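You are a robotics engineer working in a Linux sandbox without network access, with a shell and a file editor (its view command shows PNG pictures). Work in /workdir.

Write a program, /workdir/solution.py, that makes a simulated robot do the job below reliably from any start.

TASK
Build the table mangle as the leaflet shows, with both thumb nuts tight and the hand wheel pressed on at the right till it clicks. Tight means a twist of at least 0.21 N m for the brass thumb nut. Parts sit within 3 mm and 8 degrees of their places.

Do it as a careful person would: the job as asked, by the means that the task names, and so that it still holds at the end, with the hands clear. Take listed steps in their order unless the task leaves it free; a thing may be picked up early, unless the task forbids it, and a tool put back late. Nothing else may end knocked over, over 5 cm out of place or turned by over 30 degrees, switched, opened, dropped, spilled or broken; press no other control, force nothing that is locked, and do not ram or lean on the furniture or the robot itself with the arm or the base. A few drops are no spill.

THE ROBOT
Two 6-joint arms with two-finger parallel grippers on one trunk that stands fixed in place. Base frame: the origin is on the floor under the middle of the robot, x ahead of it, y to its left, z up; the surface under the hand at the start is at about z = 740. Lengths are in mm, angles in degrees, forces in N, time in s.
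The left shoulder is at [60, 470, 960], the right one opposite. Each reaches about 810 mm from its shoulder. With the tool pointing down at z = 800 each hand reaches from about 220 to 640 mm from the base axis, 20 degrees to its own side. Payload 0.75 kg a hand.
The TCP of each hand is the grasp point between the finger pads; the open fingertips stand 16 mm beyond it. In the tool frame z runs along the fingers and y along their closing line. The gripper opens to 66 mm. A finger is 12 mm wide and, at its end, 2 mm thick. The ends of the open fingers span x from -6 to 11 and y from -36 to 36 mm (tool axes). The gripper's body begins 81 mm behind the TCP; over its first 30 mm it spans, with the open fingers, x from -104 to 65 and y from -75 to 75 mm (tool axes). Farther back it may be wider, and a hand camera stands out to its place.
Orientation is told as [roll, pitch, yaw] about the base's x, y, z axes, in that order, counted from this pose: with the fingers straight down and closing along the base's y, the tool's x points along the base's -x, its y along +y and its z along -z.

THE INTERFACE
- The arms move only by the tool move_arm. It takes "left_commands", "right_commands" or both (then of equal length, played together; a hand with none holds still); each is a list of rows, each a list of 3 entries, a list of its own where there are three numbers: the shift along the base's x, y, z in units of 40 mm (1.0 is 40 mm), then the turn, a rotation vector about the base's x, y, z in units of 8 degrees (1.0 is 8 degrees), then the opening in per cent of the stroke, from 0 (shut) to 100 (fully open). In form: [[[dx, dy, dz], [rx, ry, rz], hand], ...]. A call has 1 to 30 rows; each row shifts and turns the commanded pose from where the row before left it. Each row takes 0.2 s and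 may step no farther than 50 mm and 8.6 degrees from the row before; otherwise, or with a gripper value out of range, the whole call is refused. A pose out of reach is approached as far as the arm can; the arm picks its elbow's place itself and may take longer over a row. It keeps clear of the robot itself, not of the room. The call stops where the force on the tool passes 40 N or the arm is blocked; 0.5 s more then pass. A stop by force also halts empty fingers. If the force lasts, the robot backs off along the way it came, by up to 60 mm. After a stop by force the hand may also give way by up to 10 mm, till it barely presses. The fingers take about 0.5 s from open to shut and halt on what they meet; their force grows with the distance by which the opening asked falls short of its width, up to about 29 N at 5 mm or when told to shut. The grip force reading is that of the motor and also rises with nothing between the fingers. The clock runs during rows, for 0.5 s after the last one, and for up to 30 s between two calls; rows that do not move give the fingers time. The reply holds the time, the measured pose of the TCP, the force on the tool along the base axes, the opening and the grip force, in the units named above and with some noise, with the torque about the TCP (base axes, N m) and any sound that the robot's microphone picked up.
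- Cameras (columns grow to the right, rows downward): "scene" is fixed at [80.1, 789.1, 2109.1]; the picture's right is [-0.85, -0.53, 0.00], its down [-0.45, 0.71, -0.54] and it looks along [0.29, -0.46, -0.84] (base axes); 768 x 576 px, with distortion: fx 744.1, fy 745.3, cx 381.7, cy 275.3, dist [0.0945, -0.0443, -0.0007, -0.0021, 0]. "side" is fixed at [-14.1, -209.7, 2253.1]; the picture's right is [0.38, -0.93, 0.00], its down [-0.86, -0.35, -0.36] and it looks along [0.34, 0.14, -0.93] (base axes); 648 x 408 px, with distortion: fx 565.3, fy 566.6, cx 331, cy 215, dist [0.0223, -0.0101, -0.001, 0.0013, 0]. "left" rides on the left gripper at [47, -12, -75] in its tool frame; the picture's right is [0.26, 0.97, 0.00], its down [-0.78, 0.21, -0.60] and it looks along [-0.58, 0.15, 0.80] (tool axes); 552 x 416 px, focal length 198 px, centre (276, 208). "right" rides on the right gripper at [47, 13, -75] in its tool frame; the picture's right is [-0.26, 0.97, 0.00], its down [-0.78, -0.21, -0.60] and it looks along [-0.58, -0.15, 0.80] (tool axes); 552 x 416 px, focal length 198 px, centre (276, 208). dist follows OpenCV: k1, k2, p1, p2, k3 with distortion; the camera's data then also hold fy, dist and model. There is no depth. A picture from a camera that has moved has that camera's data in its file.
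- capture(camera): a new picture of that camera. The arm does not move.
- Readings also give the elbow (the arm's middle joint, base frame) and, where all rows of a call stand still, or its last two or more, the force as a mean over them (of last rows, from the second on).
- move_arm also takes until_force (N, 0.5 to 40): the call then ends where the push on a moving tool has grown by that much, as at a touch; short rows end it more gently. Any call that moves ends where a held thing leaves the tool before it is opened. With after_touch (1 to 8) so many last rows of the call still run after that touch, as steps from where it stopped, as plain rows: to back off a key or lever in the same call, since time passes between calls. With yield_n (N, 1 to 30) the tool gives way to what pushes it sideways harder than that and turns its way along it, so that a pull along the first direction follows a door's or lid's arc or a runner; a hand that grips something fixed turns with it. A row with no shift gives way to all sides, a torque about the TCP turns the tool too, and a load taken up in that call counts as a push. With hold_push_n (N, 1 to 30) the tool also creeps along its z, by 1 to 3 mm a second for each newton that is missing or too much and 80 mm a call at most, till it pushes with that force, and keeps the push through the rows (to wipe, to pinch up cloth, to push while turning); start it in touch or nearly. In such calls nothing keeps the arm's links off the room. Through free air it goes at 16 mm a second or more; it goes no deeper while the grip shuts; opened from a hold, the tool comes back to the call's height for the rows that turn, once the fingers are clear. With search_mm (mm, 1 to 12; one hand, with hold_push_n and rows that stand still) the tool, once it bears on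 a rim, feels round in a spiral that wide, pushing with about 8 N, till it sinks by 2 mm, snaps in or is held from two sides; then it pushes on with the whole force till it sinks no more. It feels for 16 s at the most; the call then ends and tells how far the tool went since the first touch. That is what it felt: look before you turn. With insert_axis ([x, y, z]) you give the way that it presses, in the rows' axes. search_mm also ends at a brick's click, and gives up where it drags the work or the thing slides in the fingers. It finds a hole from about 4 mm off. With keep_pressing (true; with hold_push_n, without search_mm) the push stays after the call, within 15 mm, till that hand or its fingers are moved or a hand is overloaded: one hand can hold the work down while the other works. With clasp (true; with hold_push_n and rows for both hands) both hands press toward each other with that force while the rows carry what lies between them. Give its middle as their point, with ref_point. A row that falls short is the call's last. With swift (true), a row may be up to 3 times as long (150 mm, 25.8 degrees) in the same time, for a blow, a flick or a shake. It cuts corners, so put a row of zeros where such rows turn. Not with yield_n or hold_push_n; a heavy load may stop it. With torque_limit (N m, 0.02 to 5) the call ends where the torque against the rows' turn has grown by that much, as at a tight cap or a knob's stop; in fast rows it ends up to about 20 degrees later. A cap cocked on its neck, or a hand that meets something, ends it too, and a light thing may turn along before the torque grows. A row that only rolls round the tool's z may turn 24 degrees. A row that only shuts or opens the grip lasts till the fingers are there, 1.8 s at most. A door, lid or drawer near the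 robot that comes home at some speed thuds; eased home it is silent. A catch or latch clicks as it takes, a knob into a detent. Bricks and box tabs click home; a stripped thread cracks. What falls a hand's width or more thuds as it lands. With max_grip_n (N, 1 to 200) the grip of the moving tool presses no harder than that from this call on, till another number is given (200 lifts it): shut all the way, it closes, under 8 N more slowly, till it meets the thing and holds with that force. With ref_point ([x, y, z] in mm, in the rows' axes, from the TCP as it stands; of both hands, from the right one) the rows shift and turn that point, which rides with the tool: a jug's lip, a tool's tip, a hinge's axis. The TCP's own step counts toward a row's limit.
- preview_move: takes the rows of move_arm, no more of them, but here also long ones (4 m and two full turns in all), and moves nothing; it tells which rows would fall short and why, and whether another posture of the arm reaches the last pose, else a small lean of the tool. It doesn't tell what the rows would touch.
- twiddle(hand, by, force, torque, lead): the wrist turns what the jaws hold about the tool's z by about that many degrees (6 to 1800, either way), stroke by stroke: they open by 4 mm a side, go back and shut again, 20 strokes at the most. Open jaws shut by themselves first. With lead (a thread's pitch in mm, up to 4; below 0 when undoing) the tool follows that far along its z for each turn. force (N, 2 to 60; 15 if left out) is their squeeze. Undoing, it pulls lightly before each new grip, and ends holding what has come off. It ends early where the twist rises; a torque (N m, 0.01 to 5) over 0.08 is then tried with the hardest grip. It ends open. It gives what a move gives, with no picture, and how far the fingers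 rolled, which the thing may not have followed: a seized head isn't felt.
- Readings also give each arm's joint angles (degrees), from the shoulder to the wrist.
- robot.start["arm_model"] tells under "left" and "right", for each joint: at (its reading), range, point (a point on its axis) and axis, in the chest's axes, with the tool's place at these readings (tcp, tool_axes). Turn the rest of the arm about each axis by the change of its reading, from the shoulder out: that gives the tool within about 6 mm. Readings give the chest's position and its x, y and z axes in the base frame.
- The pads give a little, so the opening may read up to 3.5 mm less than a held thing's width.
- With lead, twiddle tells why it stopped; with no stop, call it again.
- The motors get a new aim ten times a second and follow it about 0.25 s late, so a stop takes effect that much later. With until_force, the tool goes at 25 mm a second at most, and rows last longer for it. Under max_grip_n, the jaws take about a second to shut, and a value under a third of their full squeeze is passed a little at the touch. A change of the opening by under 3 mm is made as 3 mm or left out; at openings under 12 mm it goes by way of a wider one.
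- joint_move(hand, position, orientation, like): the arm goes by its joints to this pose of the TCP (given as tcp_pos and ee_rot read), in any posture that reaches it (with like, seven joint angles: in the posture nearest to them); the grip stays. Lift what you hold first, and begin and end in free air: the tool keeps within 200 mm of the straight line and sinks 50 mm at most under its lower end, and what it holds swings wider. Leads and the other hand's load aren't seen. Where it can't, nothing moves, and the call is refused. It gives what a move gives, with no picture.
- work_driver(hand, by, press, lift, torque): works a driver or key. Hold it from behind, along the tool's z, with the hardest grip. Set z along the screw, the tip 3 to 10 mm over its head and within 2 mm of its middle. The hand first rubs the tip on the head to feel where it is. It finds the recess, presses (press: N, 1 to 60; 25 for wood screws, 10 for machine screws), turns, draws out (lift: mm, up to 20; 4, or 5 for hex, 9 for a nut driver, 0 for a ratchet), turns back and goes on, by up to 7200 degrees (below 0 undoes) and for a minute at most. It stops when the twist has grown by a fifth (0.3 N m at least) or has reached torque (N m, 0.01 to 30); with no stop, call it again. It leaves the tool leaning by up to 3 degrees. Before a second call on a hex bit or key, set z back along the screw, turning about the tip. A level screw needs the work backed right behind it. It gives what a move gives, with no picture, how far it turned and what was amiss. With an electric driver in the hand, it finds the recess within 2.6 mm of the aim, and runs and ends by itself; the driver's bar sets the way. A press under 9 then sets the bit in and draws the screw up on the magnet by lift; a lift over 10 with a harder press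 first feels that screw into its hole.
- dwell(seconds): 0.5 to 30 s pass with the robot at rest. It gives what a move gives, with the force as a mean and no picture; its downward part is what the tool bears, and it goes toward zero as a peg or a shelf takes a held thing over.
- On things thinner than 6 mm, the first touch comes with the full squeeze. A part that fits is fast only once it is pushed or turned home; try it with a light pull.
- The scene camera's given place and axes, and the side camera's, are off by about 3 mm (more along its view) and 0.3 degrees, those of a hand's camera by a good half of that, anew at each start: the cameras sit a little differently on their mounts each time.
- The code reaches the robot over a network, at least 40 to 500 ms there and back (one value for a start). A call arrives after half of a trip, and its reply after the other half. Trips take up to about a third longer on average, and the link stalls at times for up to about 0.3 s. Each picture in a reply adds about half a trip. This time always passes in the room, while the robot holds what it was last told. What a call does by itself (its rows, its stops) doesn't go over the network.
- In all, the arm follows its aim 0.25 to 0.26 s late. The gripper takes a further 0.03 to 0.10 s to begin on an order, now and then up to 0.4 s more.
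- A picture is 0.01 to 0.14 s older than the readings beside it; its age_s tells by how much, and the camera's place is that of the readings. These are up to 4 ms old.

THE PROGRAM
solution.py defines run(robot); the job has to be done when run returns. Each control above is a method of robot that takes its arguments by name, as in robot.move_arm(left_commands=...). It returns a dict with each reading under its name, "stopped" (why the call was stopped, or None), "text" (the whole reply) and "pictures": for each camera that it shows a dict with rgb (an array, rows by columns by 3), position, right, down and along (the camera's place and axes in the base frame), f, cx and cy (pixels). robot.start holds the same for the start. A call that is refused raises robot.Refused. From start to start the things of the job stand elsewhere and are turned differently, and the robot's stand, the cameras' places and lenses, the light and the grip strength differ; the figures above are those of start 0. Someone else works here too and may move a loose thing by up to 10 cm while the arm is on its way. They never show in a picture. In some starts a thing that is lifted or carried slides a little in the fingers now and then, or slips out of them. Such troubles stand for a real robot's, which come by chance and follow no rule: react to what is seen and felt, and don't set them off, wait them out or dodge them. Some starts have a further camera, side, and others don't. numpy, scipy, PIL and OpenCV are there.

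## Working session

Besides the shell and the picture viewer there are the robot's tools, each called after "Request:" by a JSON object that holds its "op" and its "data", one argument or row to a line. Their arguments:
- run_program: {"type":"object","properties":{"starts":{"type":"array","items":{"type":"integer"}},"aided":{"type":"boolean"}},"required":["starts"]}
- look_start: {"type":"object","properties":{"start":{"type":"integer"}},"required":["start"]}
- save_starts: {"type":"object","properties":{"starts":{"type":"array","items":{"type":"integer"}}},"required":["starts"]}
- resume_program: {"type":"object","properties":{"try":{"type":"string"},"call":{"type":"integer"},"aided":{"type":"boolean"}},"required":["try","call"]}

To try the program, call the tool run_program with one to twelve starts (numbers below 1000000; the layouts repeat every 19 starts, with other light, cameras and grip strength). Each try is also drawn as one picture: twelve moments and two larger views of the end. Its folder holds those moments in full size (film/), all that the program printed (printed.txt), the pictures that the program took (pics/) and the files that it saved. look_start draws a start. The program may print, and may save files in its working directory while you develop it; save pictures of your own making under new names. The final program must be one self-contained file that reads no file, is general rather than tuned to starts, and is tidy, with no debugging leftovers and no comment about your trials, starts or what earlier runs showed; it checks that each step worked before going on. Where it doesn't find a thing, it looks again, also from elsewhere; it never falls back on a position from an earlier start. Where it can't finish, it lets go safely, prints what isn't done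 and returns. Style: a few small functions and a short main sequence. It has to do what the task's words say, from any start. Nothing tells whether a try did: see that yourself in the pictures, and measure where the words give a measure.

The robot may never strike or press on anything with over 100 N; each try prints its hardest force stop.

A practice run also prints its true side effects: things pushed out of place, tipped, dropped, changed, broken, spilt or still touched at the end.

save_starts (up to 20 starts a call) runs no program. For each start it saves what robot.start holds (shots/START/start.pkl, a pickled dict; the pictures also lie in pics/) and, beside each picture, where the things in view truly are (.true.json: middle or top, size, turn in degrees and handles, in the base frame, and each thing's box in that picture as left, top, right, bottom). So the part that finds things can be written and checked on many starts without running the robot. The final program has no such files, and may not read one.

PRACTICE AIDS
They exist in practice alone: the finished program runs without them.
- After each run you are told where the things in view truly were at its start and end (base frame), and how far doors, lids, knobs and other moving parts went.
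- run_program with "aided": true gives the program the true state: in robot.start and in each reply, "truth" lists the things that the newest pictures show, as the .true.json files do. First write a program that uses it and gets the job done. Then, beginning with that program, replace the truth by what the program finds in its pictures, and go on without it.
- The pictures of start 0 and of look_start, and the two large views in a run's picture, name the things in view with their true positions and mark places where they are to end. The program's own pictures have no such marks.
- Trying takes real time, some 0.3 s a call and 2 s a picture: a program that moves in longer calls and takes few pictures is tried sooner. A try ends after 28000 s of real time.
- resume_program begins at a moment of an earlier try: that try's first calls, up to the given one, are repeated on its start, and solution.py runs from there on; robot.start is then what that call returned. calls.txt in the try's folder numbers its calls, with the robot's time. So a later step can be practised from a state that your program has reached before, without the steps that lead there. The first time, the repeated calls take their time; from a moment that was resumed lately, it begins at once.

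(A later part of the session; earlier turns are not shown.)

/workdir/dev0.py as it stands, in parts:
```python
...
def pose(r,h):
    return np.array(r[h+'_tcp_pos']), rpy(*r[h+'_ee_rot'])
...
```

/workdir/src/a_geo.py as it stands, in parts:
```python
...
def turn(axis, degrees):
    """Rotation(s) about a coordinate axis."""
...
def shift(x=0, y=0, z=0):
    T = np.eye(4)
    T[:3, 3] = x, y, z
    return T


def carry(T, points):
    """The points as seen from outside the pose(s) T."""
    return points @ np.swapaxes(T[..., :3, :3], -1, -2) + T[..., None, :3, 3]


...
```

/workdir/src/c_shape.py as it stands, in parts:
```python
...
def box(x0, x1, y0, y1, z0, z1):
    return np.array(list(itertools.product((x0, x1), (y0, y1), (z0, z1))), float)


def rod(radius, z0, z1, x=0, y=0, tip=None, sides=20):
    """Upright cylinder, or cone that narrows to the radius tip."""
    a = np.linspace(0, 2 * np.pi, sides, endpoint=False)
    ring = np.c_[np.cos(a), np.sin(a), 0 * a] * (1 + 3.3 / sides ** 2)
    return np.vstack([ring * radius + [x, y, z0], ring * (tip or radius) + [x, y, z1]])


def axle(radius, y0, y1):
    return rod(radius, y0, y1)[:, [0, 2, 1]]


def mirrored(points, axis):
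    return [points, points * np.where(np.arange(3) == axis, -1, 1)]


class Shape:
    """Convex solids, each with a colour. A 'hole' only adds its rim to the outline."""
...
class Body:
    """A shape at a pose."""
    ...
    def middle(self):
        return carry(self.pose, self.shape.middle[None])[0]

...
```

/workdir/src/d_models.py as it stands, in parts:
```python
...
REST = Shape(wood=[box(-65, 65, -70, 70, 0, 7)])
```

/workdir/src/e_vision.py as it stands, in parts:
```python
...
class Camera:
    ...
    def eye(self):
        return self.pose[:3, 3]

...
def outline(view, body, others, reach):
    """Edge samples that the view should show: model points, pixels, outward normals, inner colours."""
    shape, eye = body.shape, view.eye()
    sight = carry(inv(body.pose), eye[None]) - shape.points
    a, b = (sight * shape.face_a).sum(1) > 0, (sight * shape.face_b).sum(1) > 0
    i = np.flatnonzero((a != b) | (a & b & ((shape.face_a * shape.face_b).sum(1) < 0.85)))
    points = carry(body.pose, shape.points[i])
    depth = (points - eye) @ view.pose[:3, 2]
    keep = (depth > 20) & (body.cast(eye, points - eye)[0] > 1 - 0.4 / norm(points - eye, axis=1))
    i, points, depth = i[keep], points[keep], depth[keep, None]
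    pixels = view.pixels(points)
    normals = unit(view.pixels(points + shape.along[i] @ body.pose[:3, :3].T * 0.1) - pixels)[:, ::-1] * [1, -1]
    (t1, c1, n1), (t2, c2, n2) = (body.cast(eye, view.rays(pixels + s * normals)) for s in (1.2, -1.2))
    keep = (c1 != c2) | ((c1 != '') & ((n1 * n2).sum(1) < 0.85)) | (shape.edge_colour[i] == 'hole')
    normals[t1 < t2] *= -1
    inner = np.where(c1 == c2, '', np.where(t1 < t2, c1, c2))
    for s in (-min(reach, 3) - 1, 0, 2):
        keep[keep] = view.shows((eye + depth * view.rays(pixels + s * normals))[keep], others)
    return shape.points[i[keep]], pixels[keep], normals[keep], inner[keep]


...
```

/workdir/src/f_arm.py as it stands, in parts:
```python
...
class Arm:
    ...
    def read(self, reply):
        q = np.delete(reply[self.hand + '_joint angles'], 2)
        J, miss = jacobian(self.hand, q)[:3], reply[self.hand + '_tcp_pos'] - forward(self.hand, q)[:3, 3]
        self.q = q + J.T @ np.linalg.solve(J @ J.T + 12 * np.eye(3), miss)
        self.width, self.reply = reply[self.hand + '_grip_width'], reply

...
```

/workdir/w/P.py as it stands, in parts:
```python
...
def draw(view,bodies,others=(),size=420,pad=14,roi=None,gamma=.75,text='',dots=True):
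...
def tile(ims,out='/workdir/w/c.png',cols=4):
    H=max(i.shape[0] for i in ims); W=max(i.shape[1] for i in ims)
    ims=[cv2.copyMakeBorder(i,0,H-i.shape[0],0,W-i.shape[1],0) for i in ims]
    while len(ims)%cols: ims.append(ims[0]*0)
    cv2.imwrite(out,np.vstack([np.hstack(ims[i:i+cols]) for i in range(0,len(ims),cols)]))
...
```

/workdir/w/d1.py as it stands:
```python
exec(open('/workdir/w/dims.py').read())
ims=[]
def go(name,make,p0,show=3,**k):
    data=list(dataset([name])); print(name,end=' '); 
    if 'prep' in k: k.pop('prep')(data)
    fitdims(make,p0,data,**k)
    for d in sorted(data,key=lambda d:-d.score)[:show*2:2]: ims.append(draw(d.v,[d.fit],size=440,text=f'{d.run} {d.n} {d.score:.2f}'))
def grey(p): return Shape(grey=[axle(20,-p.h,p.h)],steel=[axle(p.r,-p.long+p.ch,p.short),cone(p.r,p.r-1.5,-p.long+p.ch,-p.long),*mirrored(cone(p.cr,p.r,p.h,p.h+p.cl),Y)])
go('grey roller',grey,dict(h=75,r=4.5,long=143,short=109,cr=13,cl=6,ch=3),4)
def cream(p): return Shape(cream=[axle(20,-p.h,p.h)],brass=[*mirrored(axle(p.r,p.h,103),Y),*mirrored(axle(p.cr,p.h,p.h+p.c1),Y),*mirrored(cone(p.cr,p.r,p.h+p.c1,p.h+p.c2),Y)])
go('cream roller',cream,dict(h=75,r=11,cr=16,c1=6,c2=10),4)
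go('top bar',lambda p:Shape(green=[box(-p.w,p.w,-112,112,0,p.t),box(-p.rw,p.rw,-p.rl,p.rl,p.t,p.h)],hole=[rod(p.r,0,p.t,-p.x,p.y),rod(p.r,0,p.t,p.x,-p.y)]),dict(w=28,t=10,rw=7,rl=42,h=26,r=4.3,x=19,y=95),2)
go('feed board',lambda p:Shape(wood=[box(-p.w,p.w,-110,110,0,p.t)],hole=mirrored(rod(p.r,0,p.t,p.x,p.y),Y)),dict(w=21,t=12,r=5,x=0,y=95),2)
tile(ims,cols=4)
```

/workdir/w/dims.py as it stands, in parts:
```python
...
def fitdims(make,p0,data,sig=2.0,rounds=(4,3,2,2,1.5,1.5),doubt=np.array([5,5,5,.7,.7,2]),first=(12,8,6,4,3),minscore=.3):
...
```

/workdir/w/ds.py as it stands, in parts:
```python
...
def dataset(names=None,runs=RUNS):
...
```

View /workdir/w/c.png

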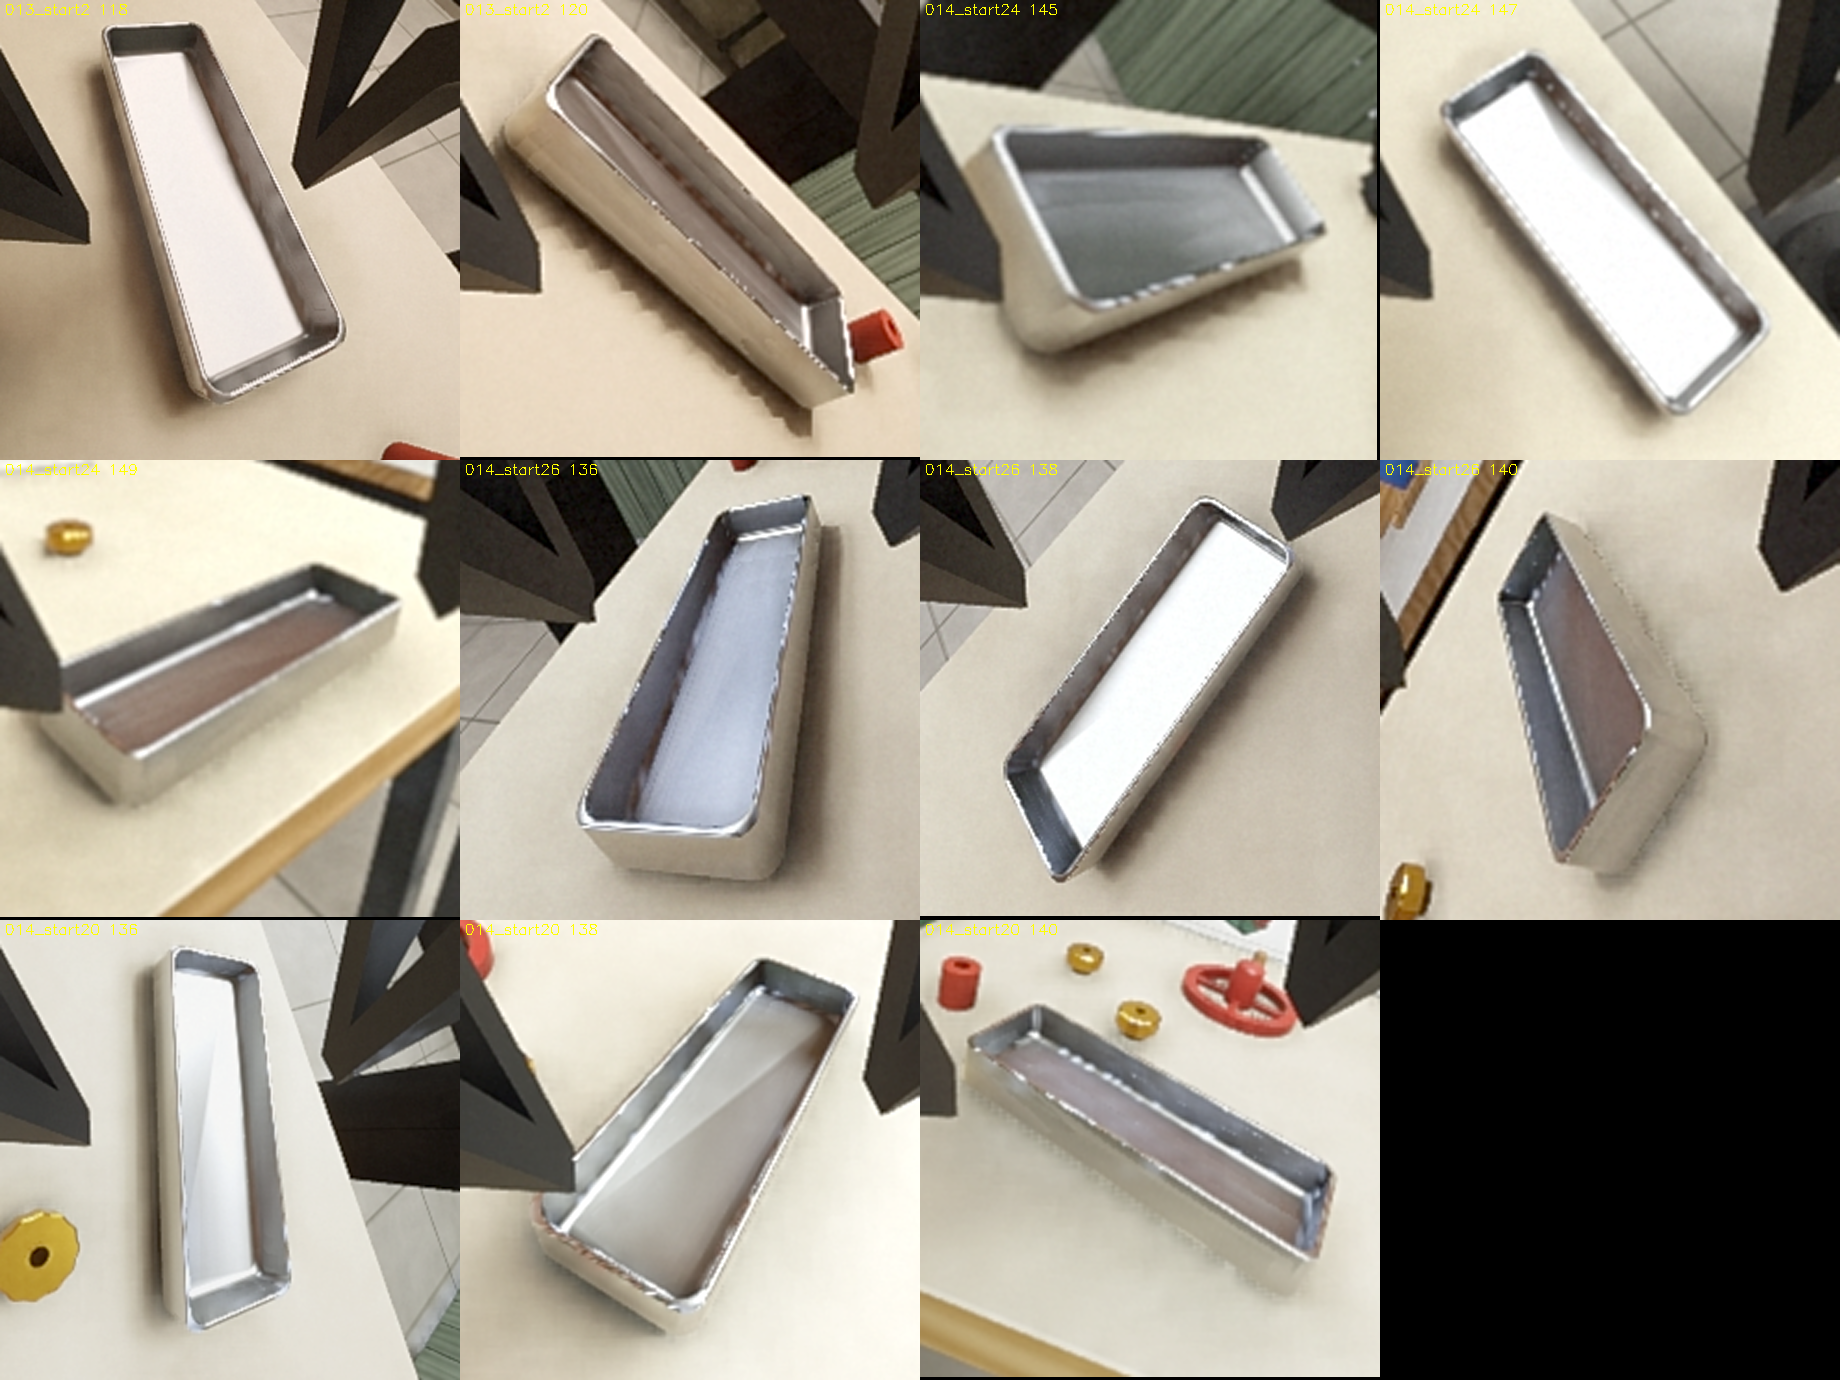

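```bash
cd /workdir; python - <<'EOF'
s=open('src/e_vision.py').read()
s=s.replace("""    keep = (c1 != c2) | ((c1 != '') & ((n1 * n2).sum(1) < 0.85)) | (shape.edge_colour[i] == 'hole')
""","""    jump = abs(np.minimum(t1, 999) - np.minimum(t2, 999)) > 0.07 * depth[:, 0]
    keep = (c1 != c2) | jump | ((c1 != '') & ((n1 * n2).sum(1) < 0.85)) | (shape.edge_colour[i] == 'hole')
""")
open('src/e_vision.py','w').write(s)
EOF
cat > w/d2.py <<'EOF'
exec(open('/workdir/w/d1.py').read().split("def grey")[0])
def pan(p):
    t=p.t; o=np.array([[p.w,0],[p.w,84-p.c],[p.w-p.c*.3,84-p.c*.3],[p.w-p.c,84],[0,84]])
    i=o-np.array([[t,0],[t,t*.2],[t*.7,t*.7],[t*.2,t],[0,t]])
    ring=lambda o:[(o[1]*[1,-1],o[1]),(o[3]*[-1,1],o[3])]
    W=lambda a,b,c,d:np.array([[*v,z] for v in (a,b,c,d) for z in (0,p.h)])
    walls=mirrored(W(o[1],o[1]*[1,-1],i[1],i[1]*[1,-1]),X)+mirrored(W(o[3],o[3]*[-1,1],i[3],i[3]*[-1,1]),Y)
    for k in (1,2): walls+=[m for w in mirrored(W(o[k],o[k+1],i[k],i[k+1]),X) for m in mirrored(w,Y)]
    return Shape(steel=[box(-26,26,-81,81,0,p.f),*walls])
go('drip pan',pan,dict(w=29,t=2,c=7,h=24,f=2),4)
def wheel(p):
    RIM=np.vstack([carry(turn(Z,a),box(p.ri,p.ro,0,0,0,p.t)) for a in (0,22.5)])
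    return Shape(red=[rod(p.r,0,p.h),*carry(turn(Z,np.arange(16)*22.5),RIM),*carry(turn(Z,np.arange(4)*90),box(p.r-1,p.ri+.5,-p.s,p.s,p.s0,p.s1))],wood=[rod(p.cr,p.t,p.ch,p.cx,sides=10)])
go('hand wheel',wheel,dict(ri=37,ro=46,t=9,r=11,h=34,s=2.5,s0=2,s1=7,cr=5,ch=32,cx=41),4)
go('brass thumb nut',lambda p:Shape(brass=[rod(p.r0,0,p.z),rod(p.r,p.z,p.h)],hole=[rod(p.hr,0,p.h)]),dict(r0=7,z=7,r=13.7,h=17,hr=3),2,doubt=np.array([5,5,2,.5,.5,2]))
go('rubber buffer',lambda p:Shape(red=[rod(p.r,0,24)],hole=[rod(p.hr,0,24)]),dict(r=11,hr=4.5),2)
def H(p,top,zn):
    core=[box(-p.c,p.c,-p.i,p.i,0,zn),*mirrored(box(-18,18,p.i,p.o,0,zn),Y)]
    if zn!=top: core+=[m for y0,y1,x in((-p.i,p.i,p.c),(p.i,p.o,18),(-p.o,-p.i,18)) for m in mirrored(box(p.n,x,y0,y1,zn,top),X)]
    return core
go('wooden bearing',lambda p:Shape(wood=H(p,p.h,p.zn)),dict(c=11,i=9.3,o=12.5,n=5,zn=15,h=27),4)
go('pressure block',lambda p:Shape(black=H(p,p.h,p.h),steel=[rod(p.r,p.h,p.h1,sides=10),rod(p.r,p.h1,p.top,tip=p.tip,sides=10)]),dict(c=11,i=9.3,o=12.5,h=17,r=3,h1=26,top=29,tip=2),4)
tile([cv2.resize(i,None,fx=.85,fy=.85,interpolation=cv2.INTER_AREA) for i in ims],cols=4)
EOF
time python w/d2.py
```

```text
drip pan score 0.6 11 w=28.27±0.05 t=0.45±0.05 c=6.27±0.10 h=23.03±0.13 f=2.32±0.18
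hand wheel score 0.69 11 ri=36.99±0.35 ro=46.29±0.43 t=9.46±0.10 r=11.69±0.11 h=33.76±0.33 s=2.71±0.04 s0=1.86±0.10 s1=6.71±0.10 cr=5.34±0.07 ch=32.05±0.34 cx=40.68±0.39
brass thumb nut score 0.65 20 r0=7.46±0.41 z=6.23±0.38 r=12.97±0.07 h=17.18±0.35 hr=2.82±0.05
rubber buffer score 0.77 22 r=10.71±0.05 hr=4.31±0.04
wooden bearing score 0.75 18 c=11.94±0.04 i=9.06±0.04 o=12.45±0.04 n=5.96±0.03 zn=14.52±0.13 h=26.65±0.12
pressure block score 0.57 18 c=12.03±0.05 i=9.23±0.05 o=12.49±0.05 h=15.51±0.14 r=3.24±0.05 h1=25.10±0.31 top=26.24±0.23 tip=2.58±0.07
real	0m14.544s
user	0m14.561s
sys	0m0.156s
```

View /workdir/w/c.png

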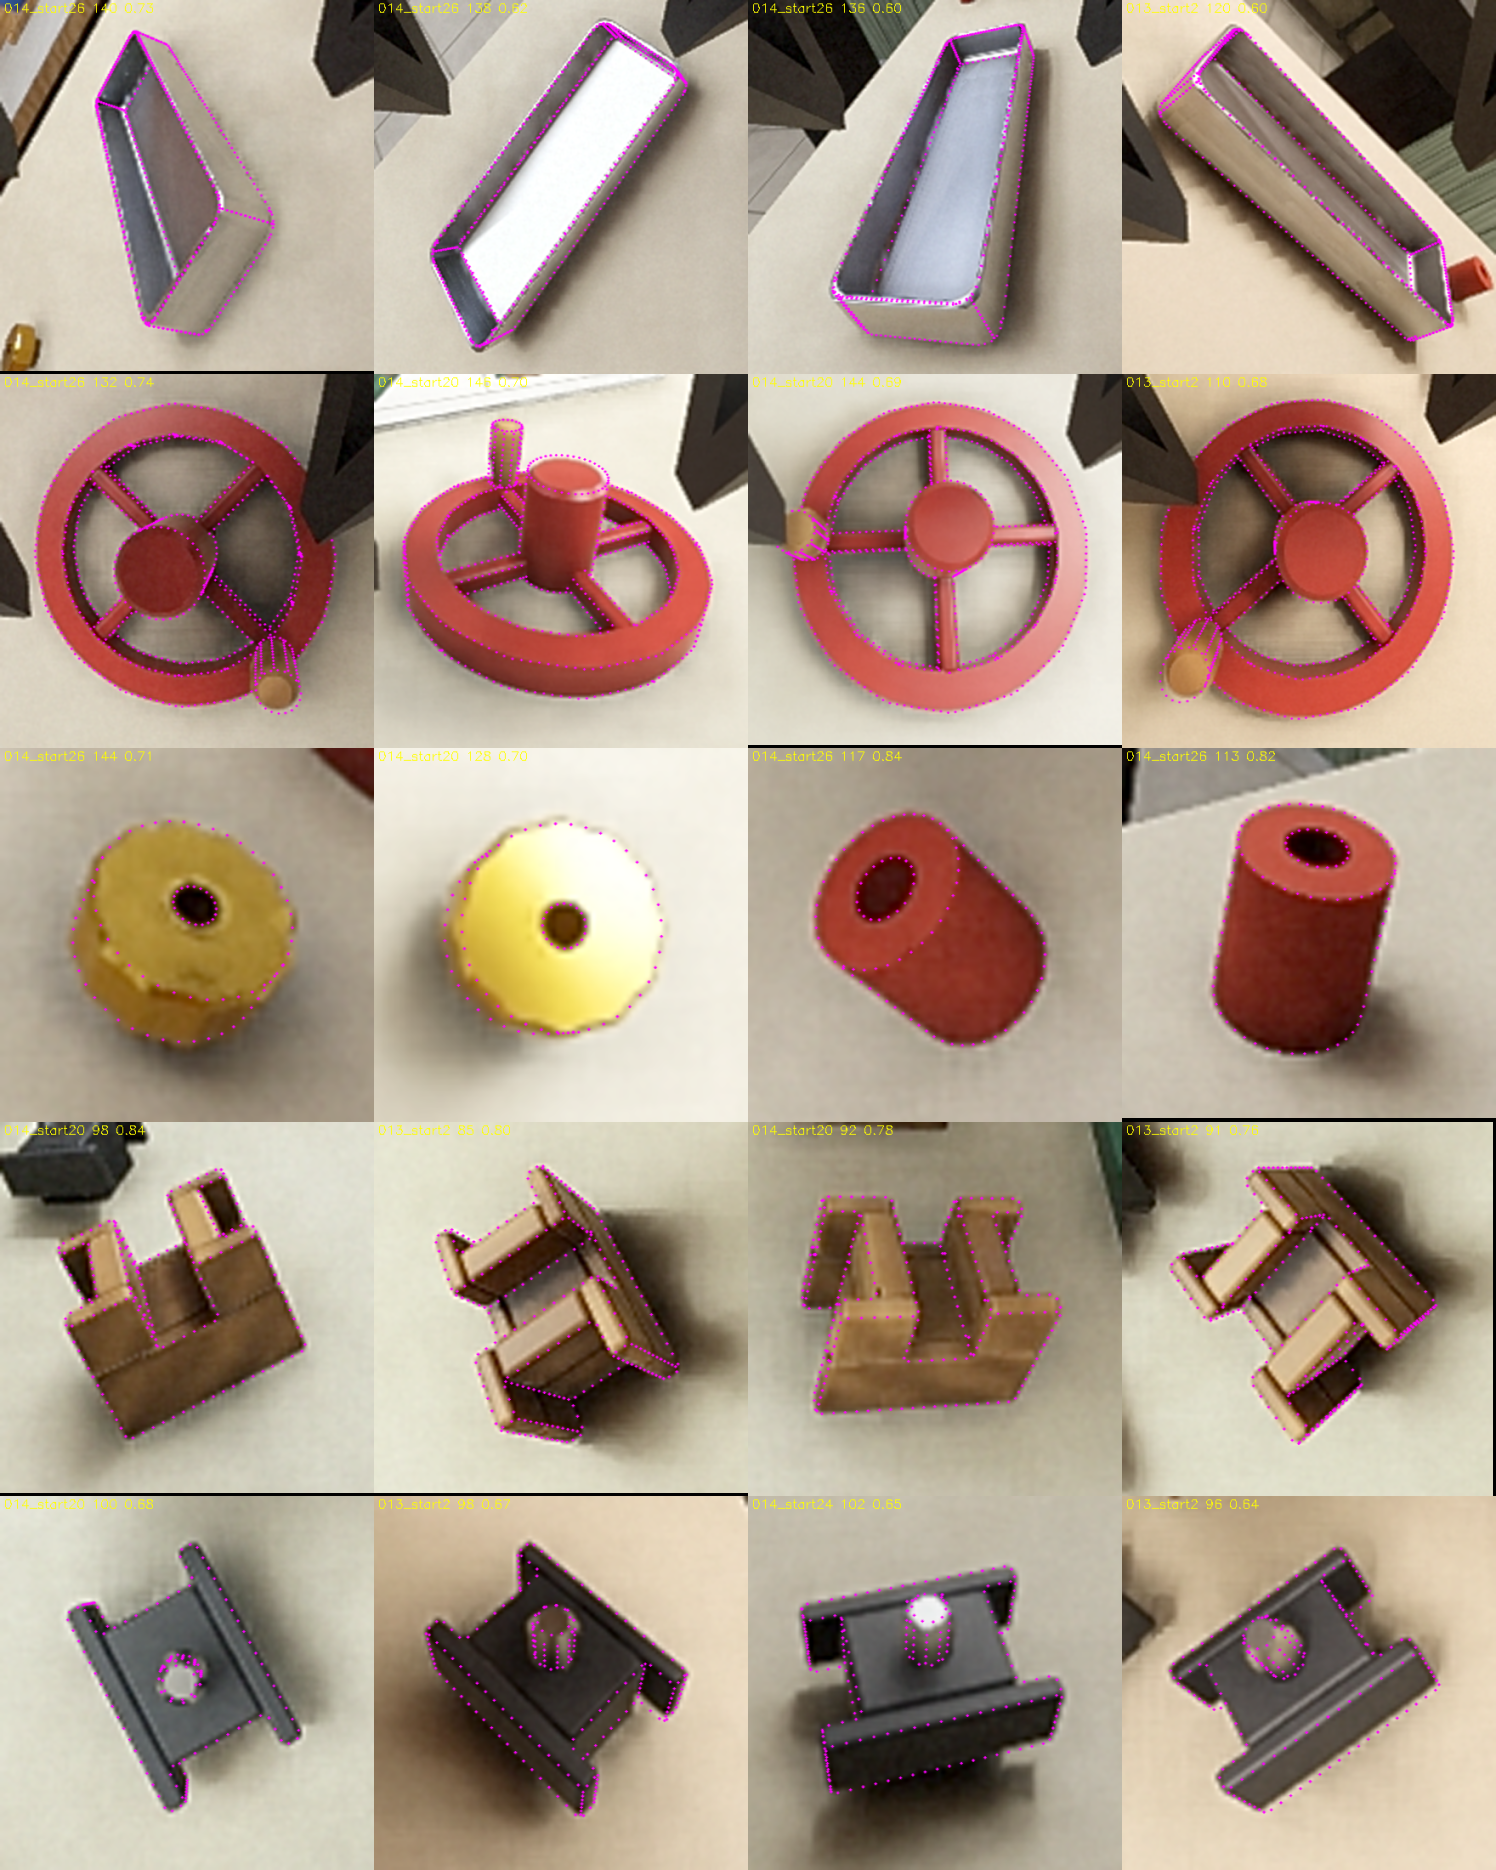

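```bash
cd /workdir; cat > w/d3.py <<'EOF'
exec(open('/workdir/w/d1.py').read().split("def grey")[0])
go('pressure block',lambda p:Shape(black=[box(-p.c,p.c,-p.i,p.i,0,p.hc),*mirrored(box(-18,18,p.i,p.o,0,p.h),Y)],steel=[rod(p.r,p.hc,p.h1),rod(p.r,p.h1,p.top,tip=p.tip)]),dict(c=12,i=9.2,o=12.5,h=17,hc=16,r=3.2,h1=26,top=29,tip=2),2,doubt=np.array([5,5,2,.5,.5,2]))
def prep(data):
    for d in data:
        c=[b for t,b in zip(d.T['truth'],d.bodies) if t['name']=='cream roller'][0]
        d.others=[d.frame]+d.bodies; d.b=Body(REST,c.pose@shift(42,0,-28))
GREY_ROLLER=SH['grey roller']=Shape(grey=[axle(20,-75,75)],steel=[axle(4,-141,111)]); SH['cream roller']=Shape(cream=[axle(20,-75,75)],brass=[axle(12,-103,103),axle(17,-83,83)])
data=list(dataset(['grey roller','cream roller'])); prep(data)
def rest(p): return Shape(wood=[box(-p.w,p.w,-p.l,p.l,0,p.t),*[m for x0,x1 in((p.a,p.b),(p.c,p.d)) for k in mirrored(box(x0,x1,p.y0,p.y1,p.t,p.h),X) for m in mirrored(k,Y)]])
fitdims(rest,dict(w=70,l=62,t=8,a=17,b=26,c=58,d=67,y0=45,y1=60,h=16),data,sig=4,rounds=(4,4,4,3,3,3,2,2,2),minscore=.15,doubt=np.array([2,2,2,.4,.4,.7]))
for d in sorted(data,key=lambda d:-d.score)[:4]: ims.append(draw(d.v,[d.fit],d.others,size=440,text=f'{d.run} {d.n} {d.score:.2f}'))
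data=list(dataset(['frame']))
for d in data: d.b=d.frame; d.others=d.bodies
def fr(p):
    up=[box(-p.xo,p.xo,p.yi,p.yo,p.t,p.fl),box(-p.bx,-p.xo,p.yi,p.yo,p.t,p.bz),*mirrored(box(p.xi,p.xo,p.yi,p.yo,p.fl,p.top),X)]
    return Shape(green=[box(-p.x0,p.x1,-p.y,p.y,0,p.t),*[m for s in up for m in mirrored(s,Y)],*mirrored(box(p.r0,p.r1,-p.rl,p.rl,p.t,p.rh),X)],
      steel=[*mirrored(rod(p.pr,p.bz,p.pz,-p.px,95,p.pt),Y),rod(p.sr,p.top,p.sz,-p.sx,95),rod(p.sr,p.top,p.sz,p.sx,-95)])
fitdims(fr,dict(xo=26,xi=13,yi=87.6,yo=102.5,t=9,fl=47.4,bx=63.3,bz=64.4,top=164,x0=69.6,x1=48.6,y=124.5,r0=31,r1=35,rl=59,rh=13,pr=3.8,pz=80,px=52,pt=2.5,sr=2.5,sz=188.3,sx=19.1),data,doubt=np.array([1,1,1,.3,.3,.3]),first=(3,2))
for d in sorted(data,key=lambda d:norm(d.v.eye()-d.b.middle()))[:2]: ims.append(draw(d.v,[d.fit],size=440,text=f'{d.run} {d.n} {d.score:.2f}'))
tile(ims,cols=4)
EOF
time python w/d3.py
```

```text
pressure block score 0.58 18 c=12.12±0.05 i=9.27±0.05 o=12.53±0.04 h=15.89±0.13 hc=15.80±0.15 r=3.03±0.05 h1=25.25±0.30 top=27.03±0.19 tip=2.57±0.06
score 0.49 22 w=72.48±0.23 l=63.75±0.18 t=7.91±0.17 a=17.32±0.13 b=26.25±0.47 c=57.79±0.42 d=66.65±0.26 y0=46.38±0.18 y1=61.32±0.18 h=15.45±0.21
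score 0.74 68 xo=25.90±0.02 xi=13.04±0.02 yi=87.74±0.02 yo=102.65±0.02 t=8.04±0.07 fl=46.83±0.10 bx=63.20±0.04 bz=63.92±0.08 top=163.93±0.08 x0=69.50±0.04 x1=48.63±0.06 y=124.42±0.04 r0=33.88±0.06 r1=33.84±0.06 rl=59.34±0.13 rh=10.58±0.08 pr=3.15±0.04 pz=81.01±0.09 px=51.88±0.04 pt=2.48±0.03 sr=1.96±0.02 sz=188.31±0.08 sx=19.55±0.04
real	0m19.443s
user	0m19.236s
sys	0m0.364s
```

View /workdir/w/c.png

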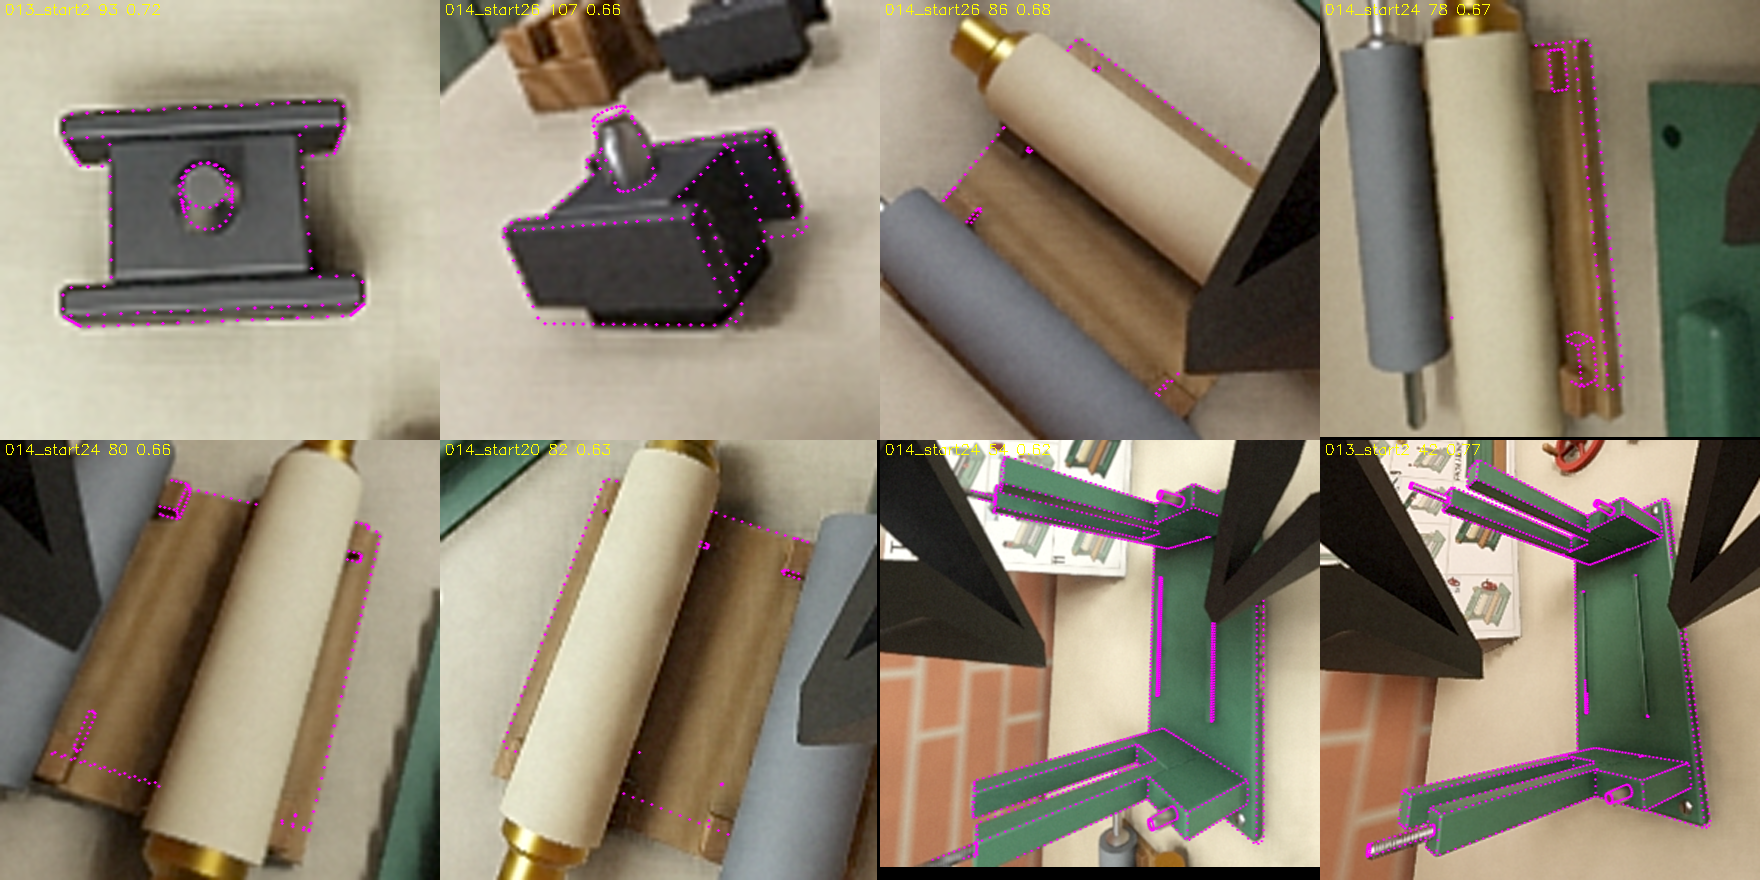

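```bash
cd /workdir; cat > w/d3.py <<'EOF'
exec(open('/workdir/w/d1.py').read().split("def grey")[0])
go('pressure block',lambda p:Shape(black=[box(-p.c,p.c,-p.i,p.i,0,p.hc),*mirrored(box(-18,18,p.i,p.o,p.f,p.h),Y)],steel=[rod(p.r,p.hc,p.h1),rod(p.r,p.h1,p.top,tip=p.tip)]),dict(c=12,i=9.2,o=12.5,f=3,h=18,hc=18,r=3.2,h1=26,top=29,tip=2),4,doubt=np.array([5,5,2,.5,.5,2]))
def prep(data):
    for d in data:
        c=[b for t,b in zip(d.T['truth'],d.bodies) if t['name']=='cream roller'][0]
        d.others=[d.frame]+d.bodies; d.b=Body(REST,c.pose@shift(42,0,-28))
GREY_ROLLER=SH['grey roller']=Shape(grey=[axle(20,-75,75)],steel=[axle(4,-141,111)]); SH['cream roller']=Shape(cream=[axle(20,-75,75)],brass=[axle(12,-103,103),axle(17,-83,83)])
data=list(dataset(['grey roller','cream roller'])); prep(data)
def rest(p): return Shape(wood=[box(-p.w,p.w,-p.l,p.l,0,p.t),*[m for x0,x1 in((p.a,p.b),(p.c,p.d)) for k in mirrored(box(x0,x1,p.y0,p.y1,p.t,p.h),X) for m in mirrored(k,Y)]])
fitdims(rest,dict(w=72,l=68,t=8,a=17,b=26,c=58,d=67,y0=50,y1=66,h=16),data,sig=4,rounds=(4,4,4,3,3,3,2,2,2),minscore=.15,doubt=np.array([2,2,2,.4,.4,.7]))
for d in sorted(data,key=lambda d:-d.score)[:4]: ims.append(draw(d.v,[d.fit],d.others,size=440,text=f'{d.run} {d.n} {d.score:.2f}'))
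tile(ims,cols=4)
EOF
time python w/d3.py
```

```text
pressure block score 0.66 18 c=12.01±0.05 i=9.16±0.05 o=12.50±0.04 f=5.37±0.16 h=18.65±0.14 hc=18.71±0.16 r=3.67±0.05 h1=25.42±0.35 top=28.62±0.17 tip=2.61±0.05
score 0.67 22 w=73.84±0.19 l=69.71±0.16 t=7.59±0.15 a=17.05±0.11 b=26.88±0.35 c=57.64±0.60 d=67.48±0.20 y0=52.40±0.14 y1=68.01±0.16 h=15.07±0.17
real	0m6.656s
user	0m6.705s
sys	0m0.112s
```

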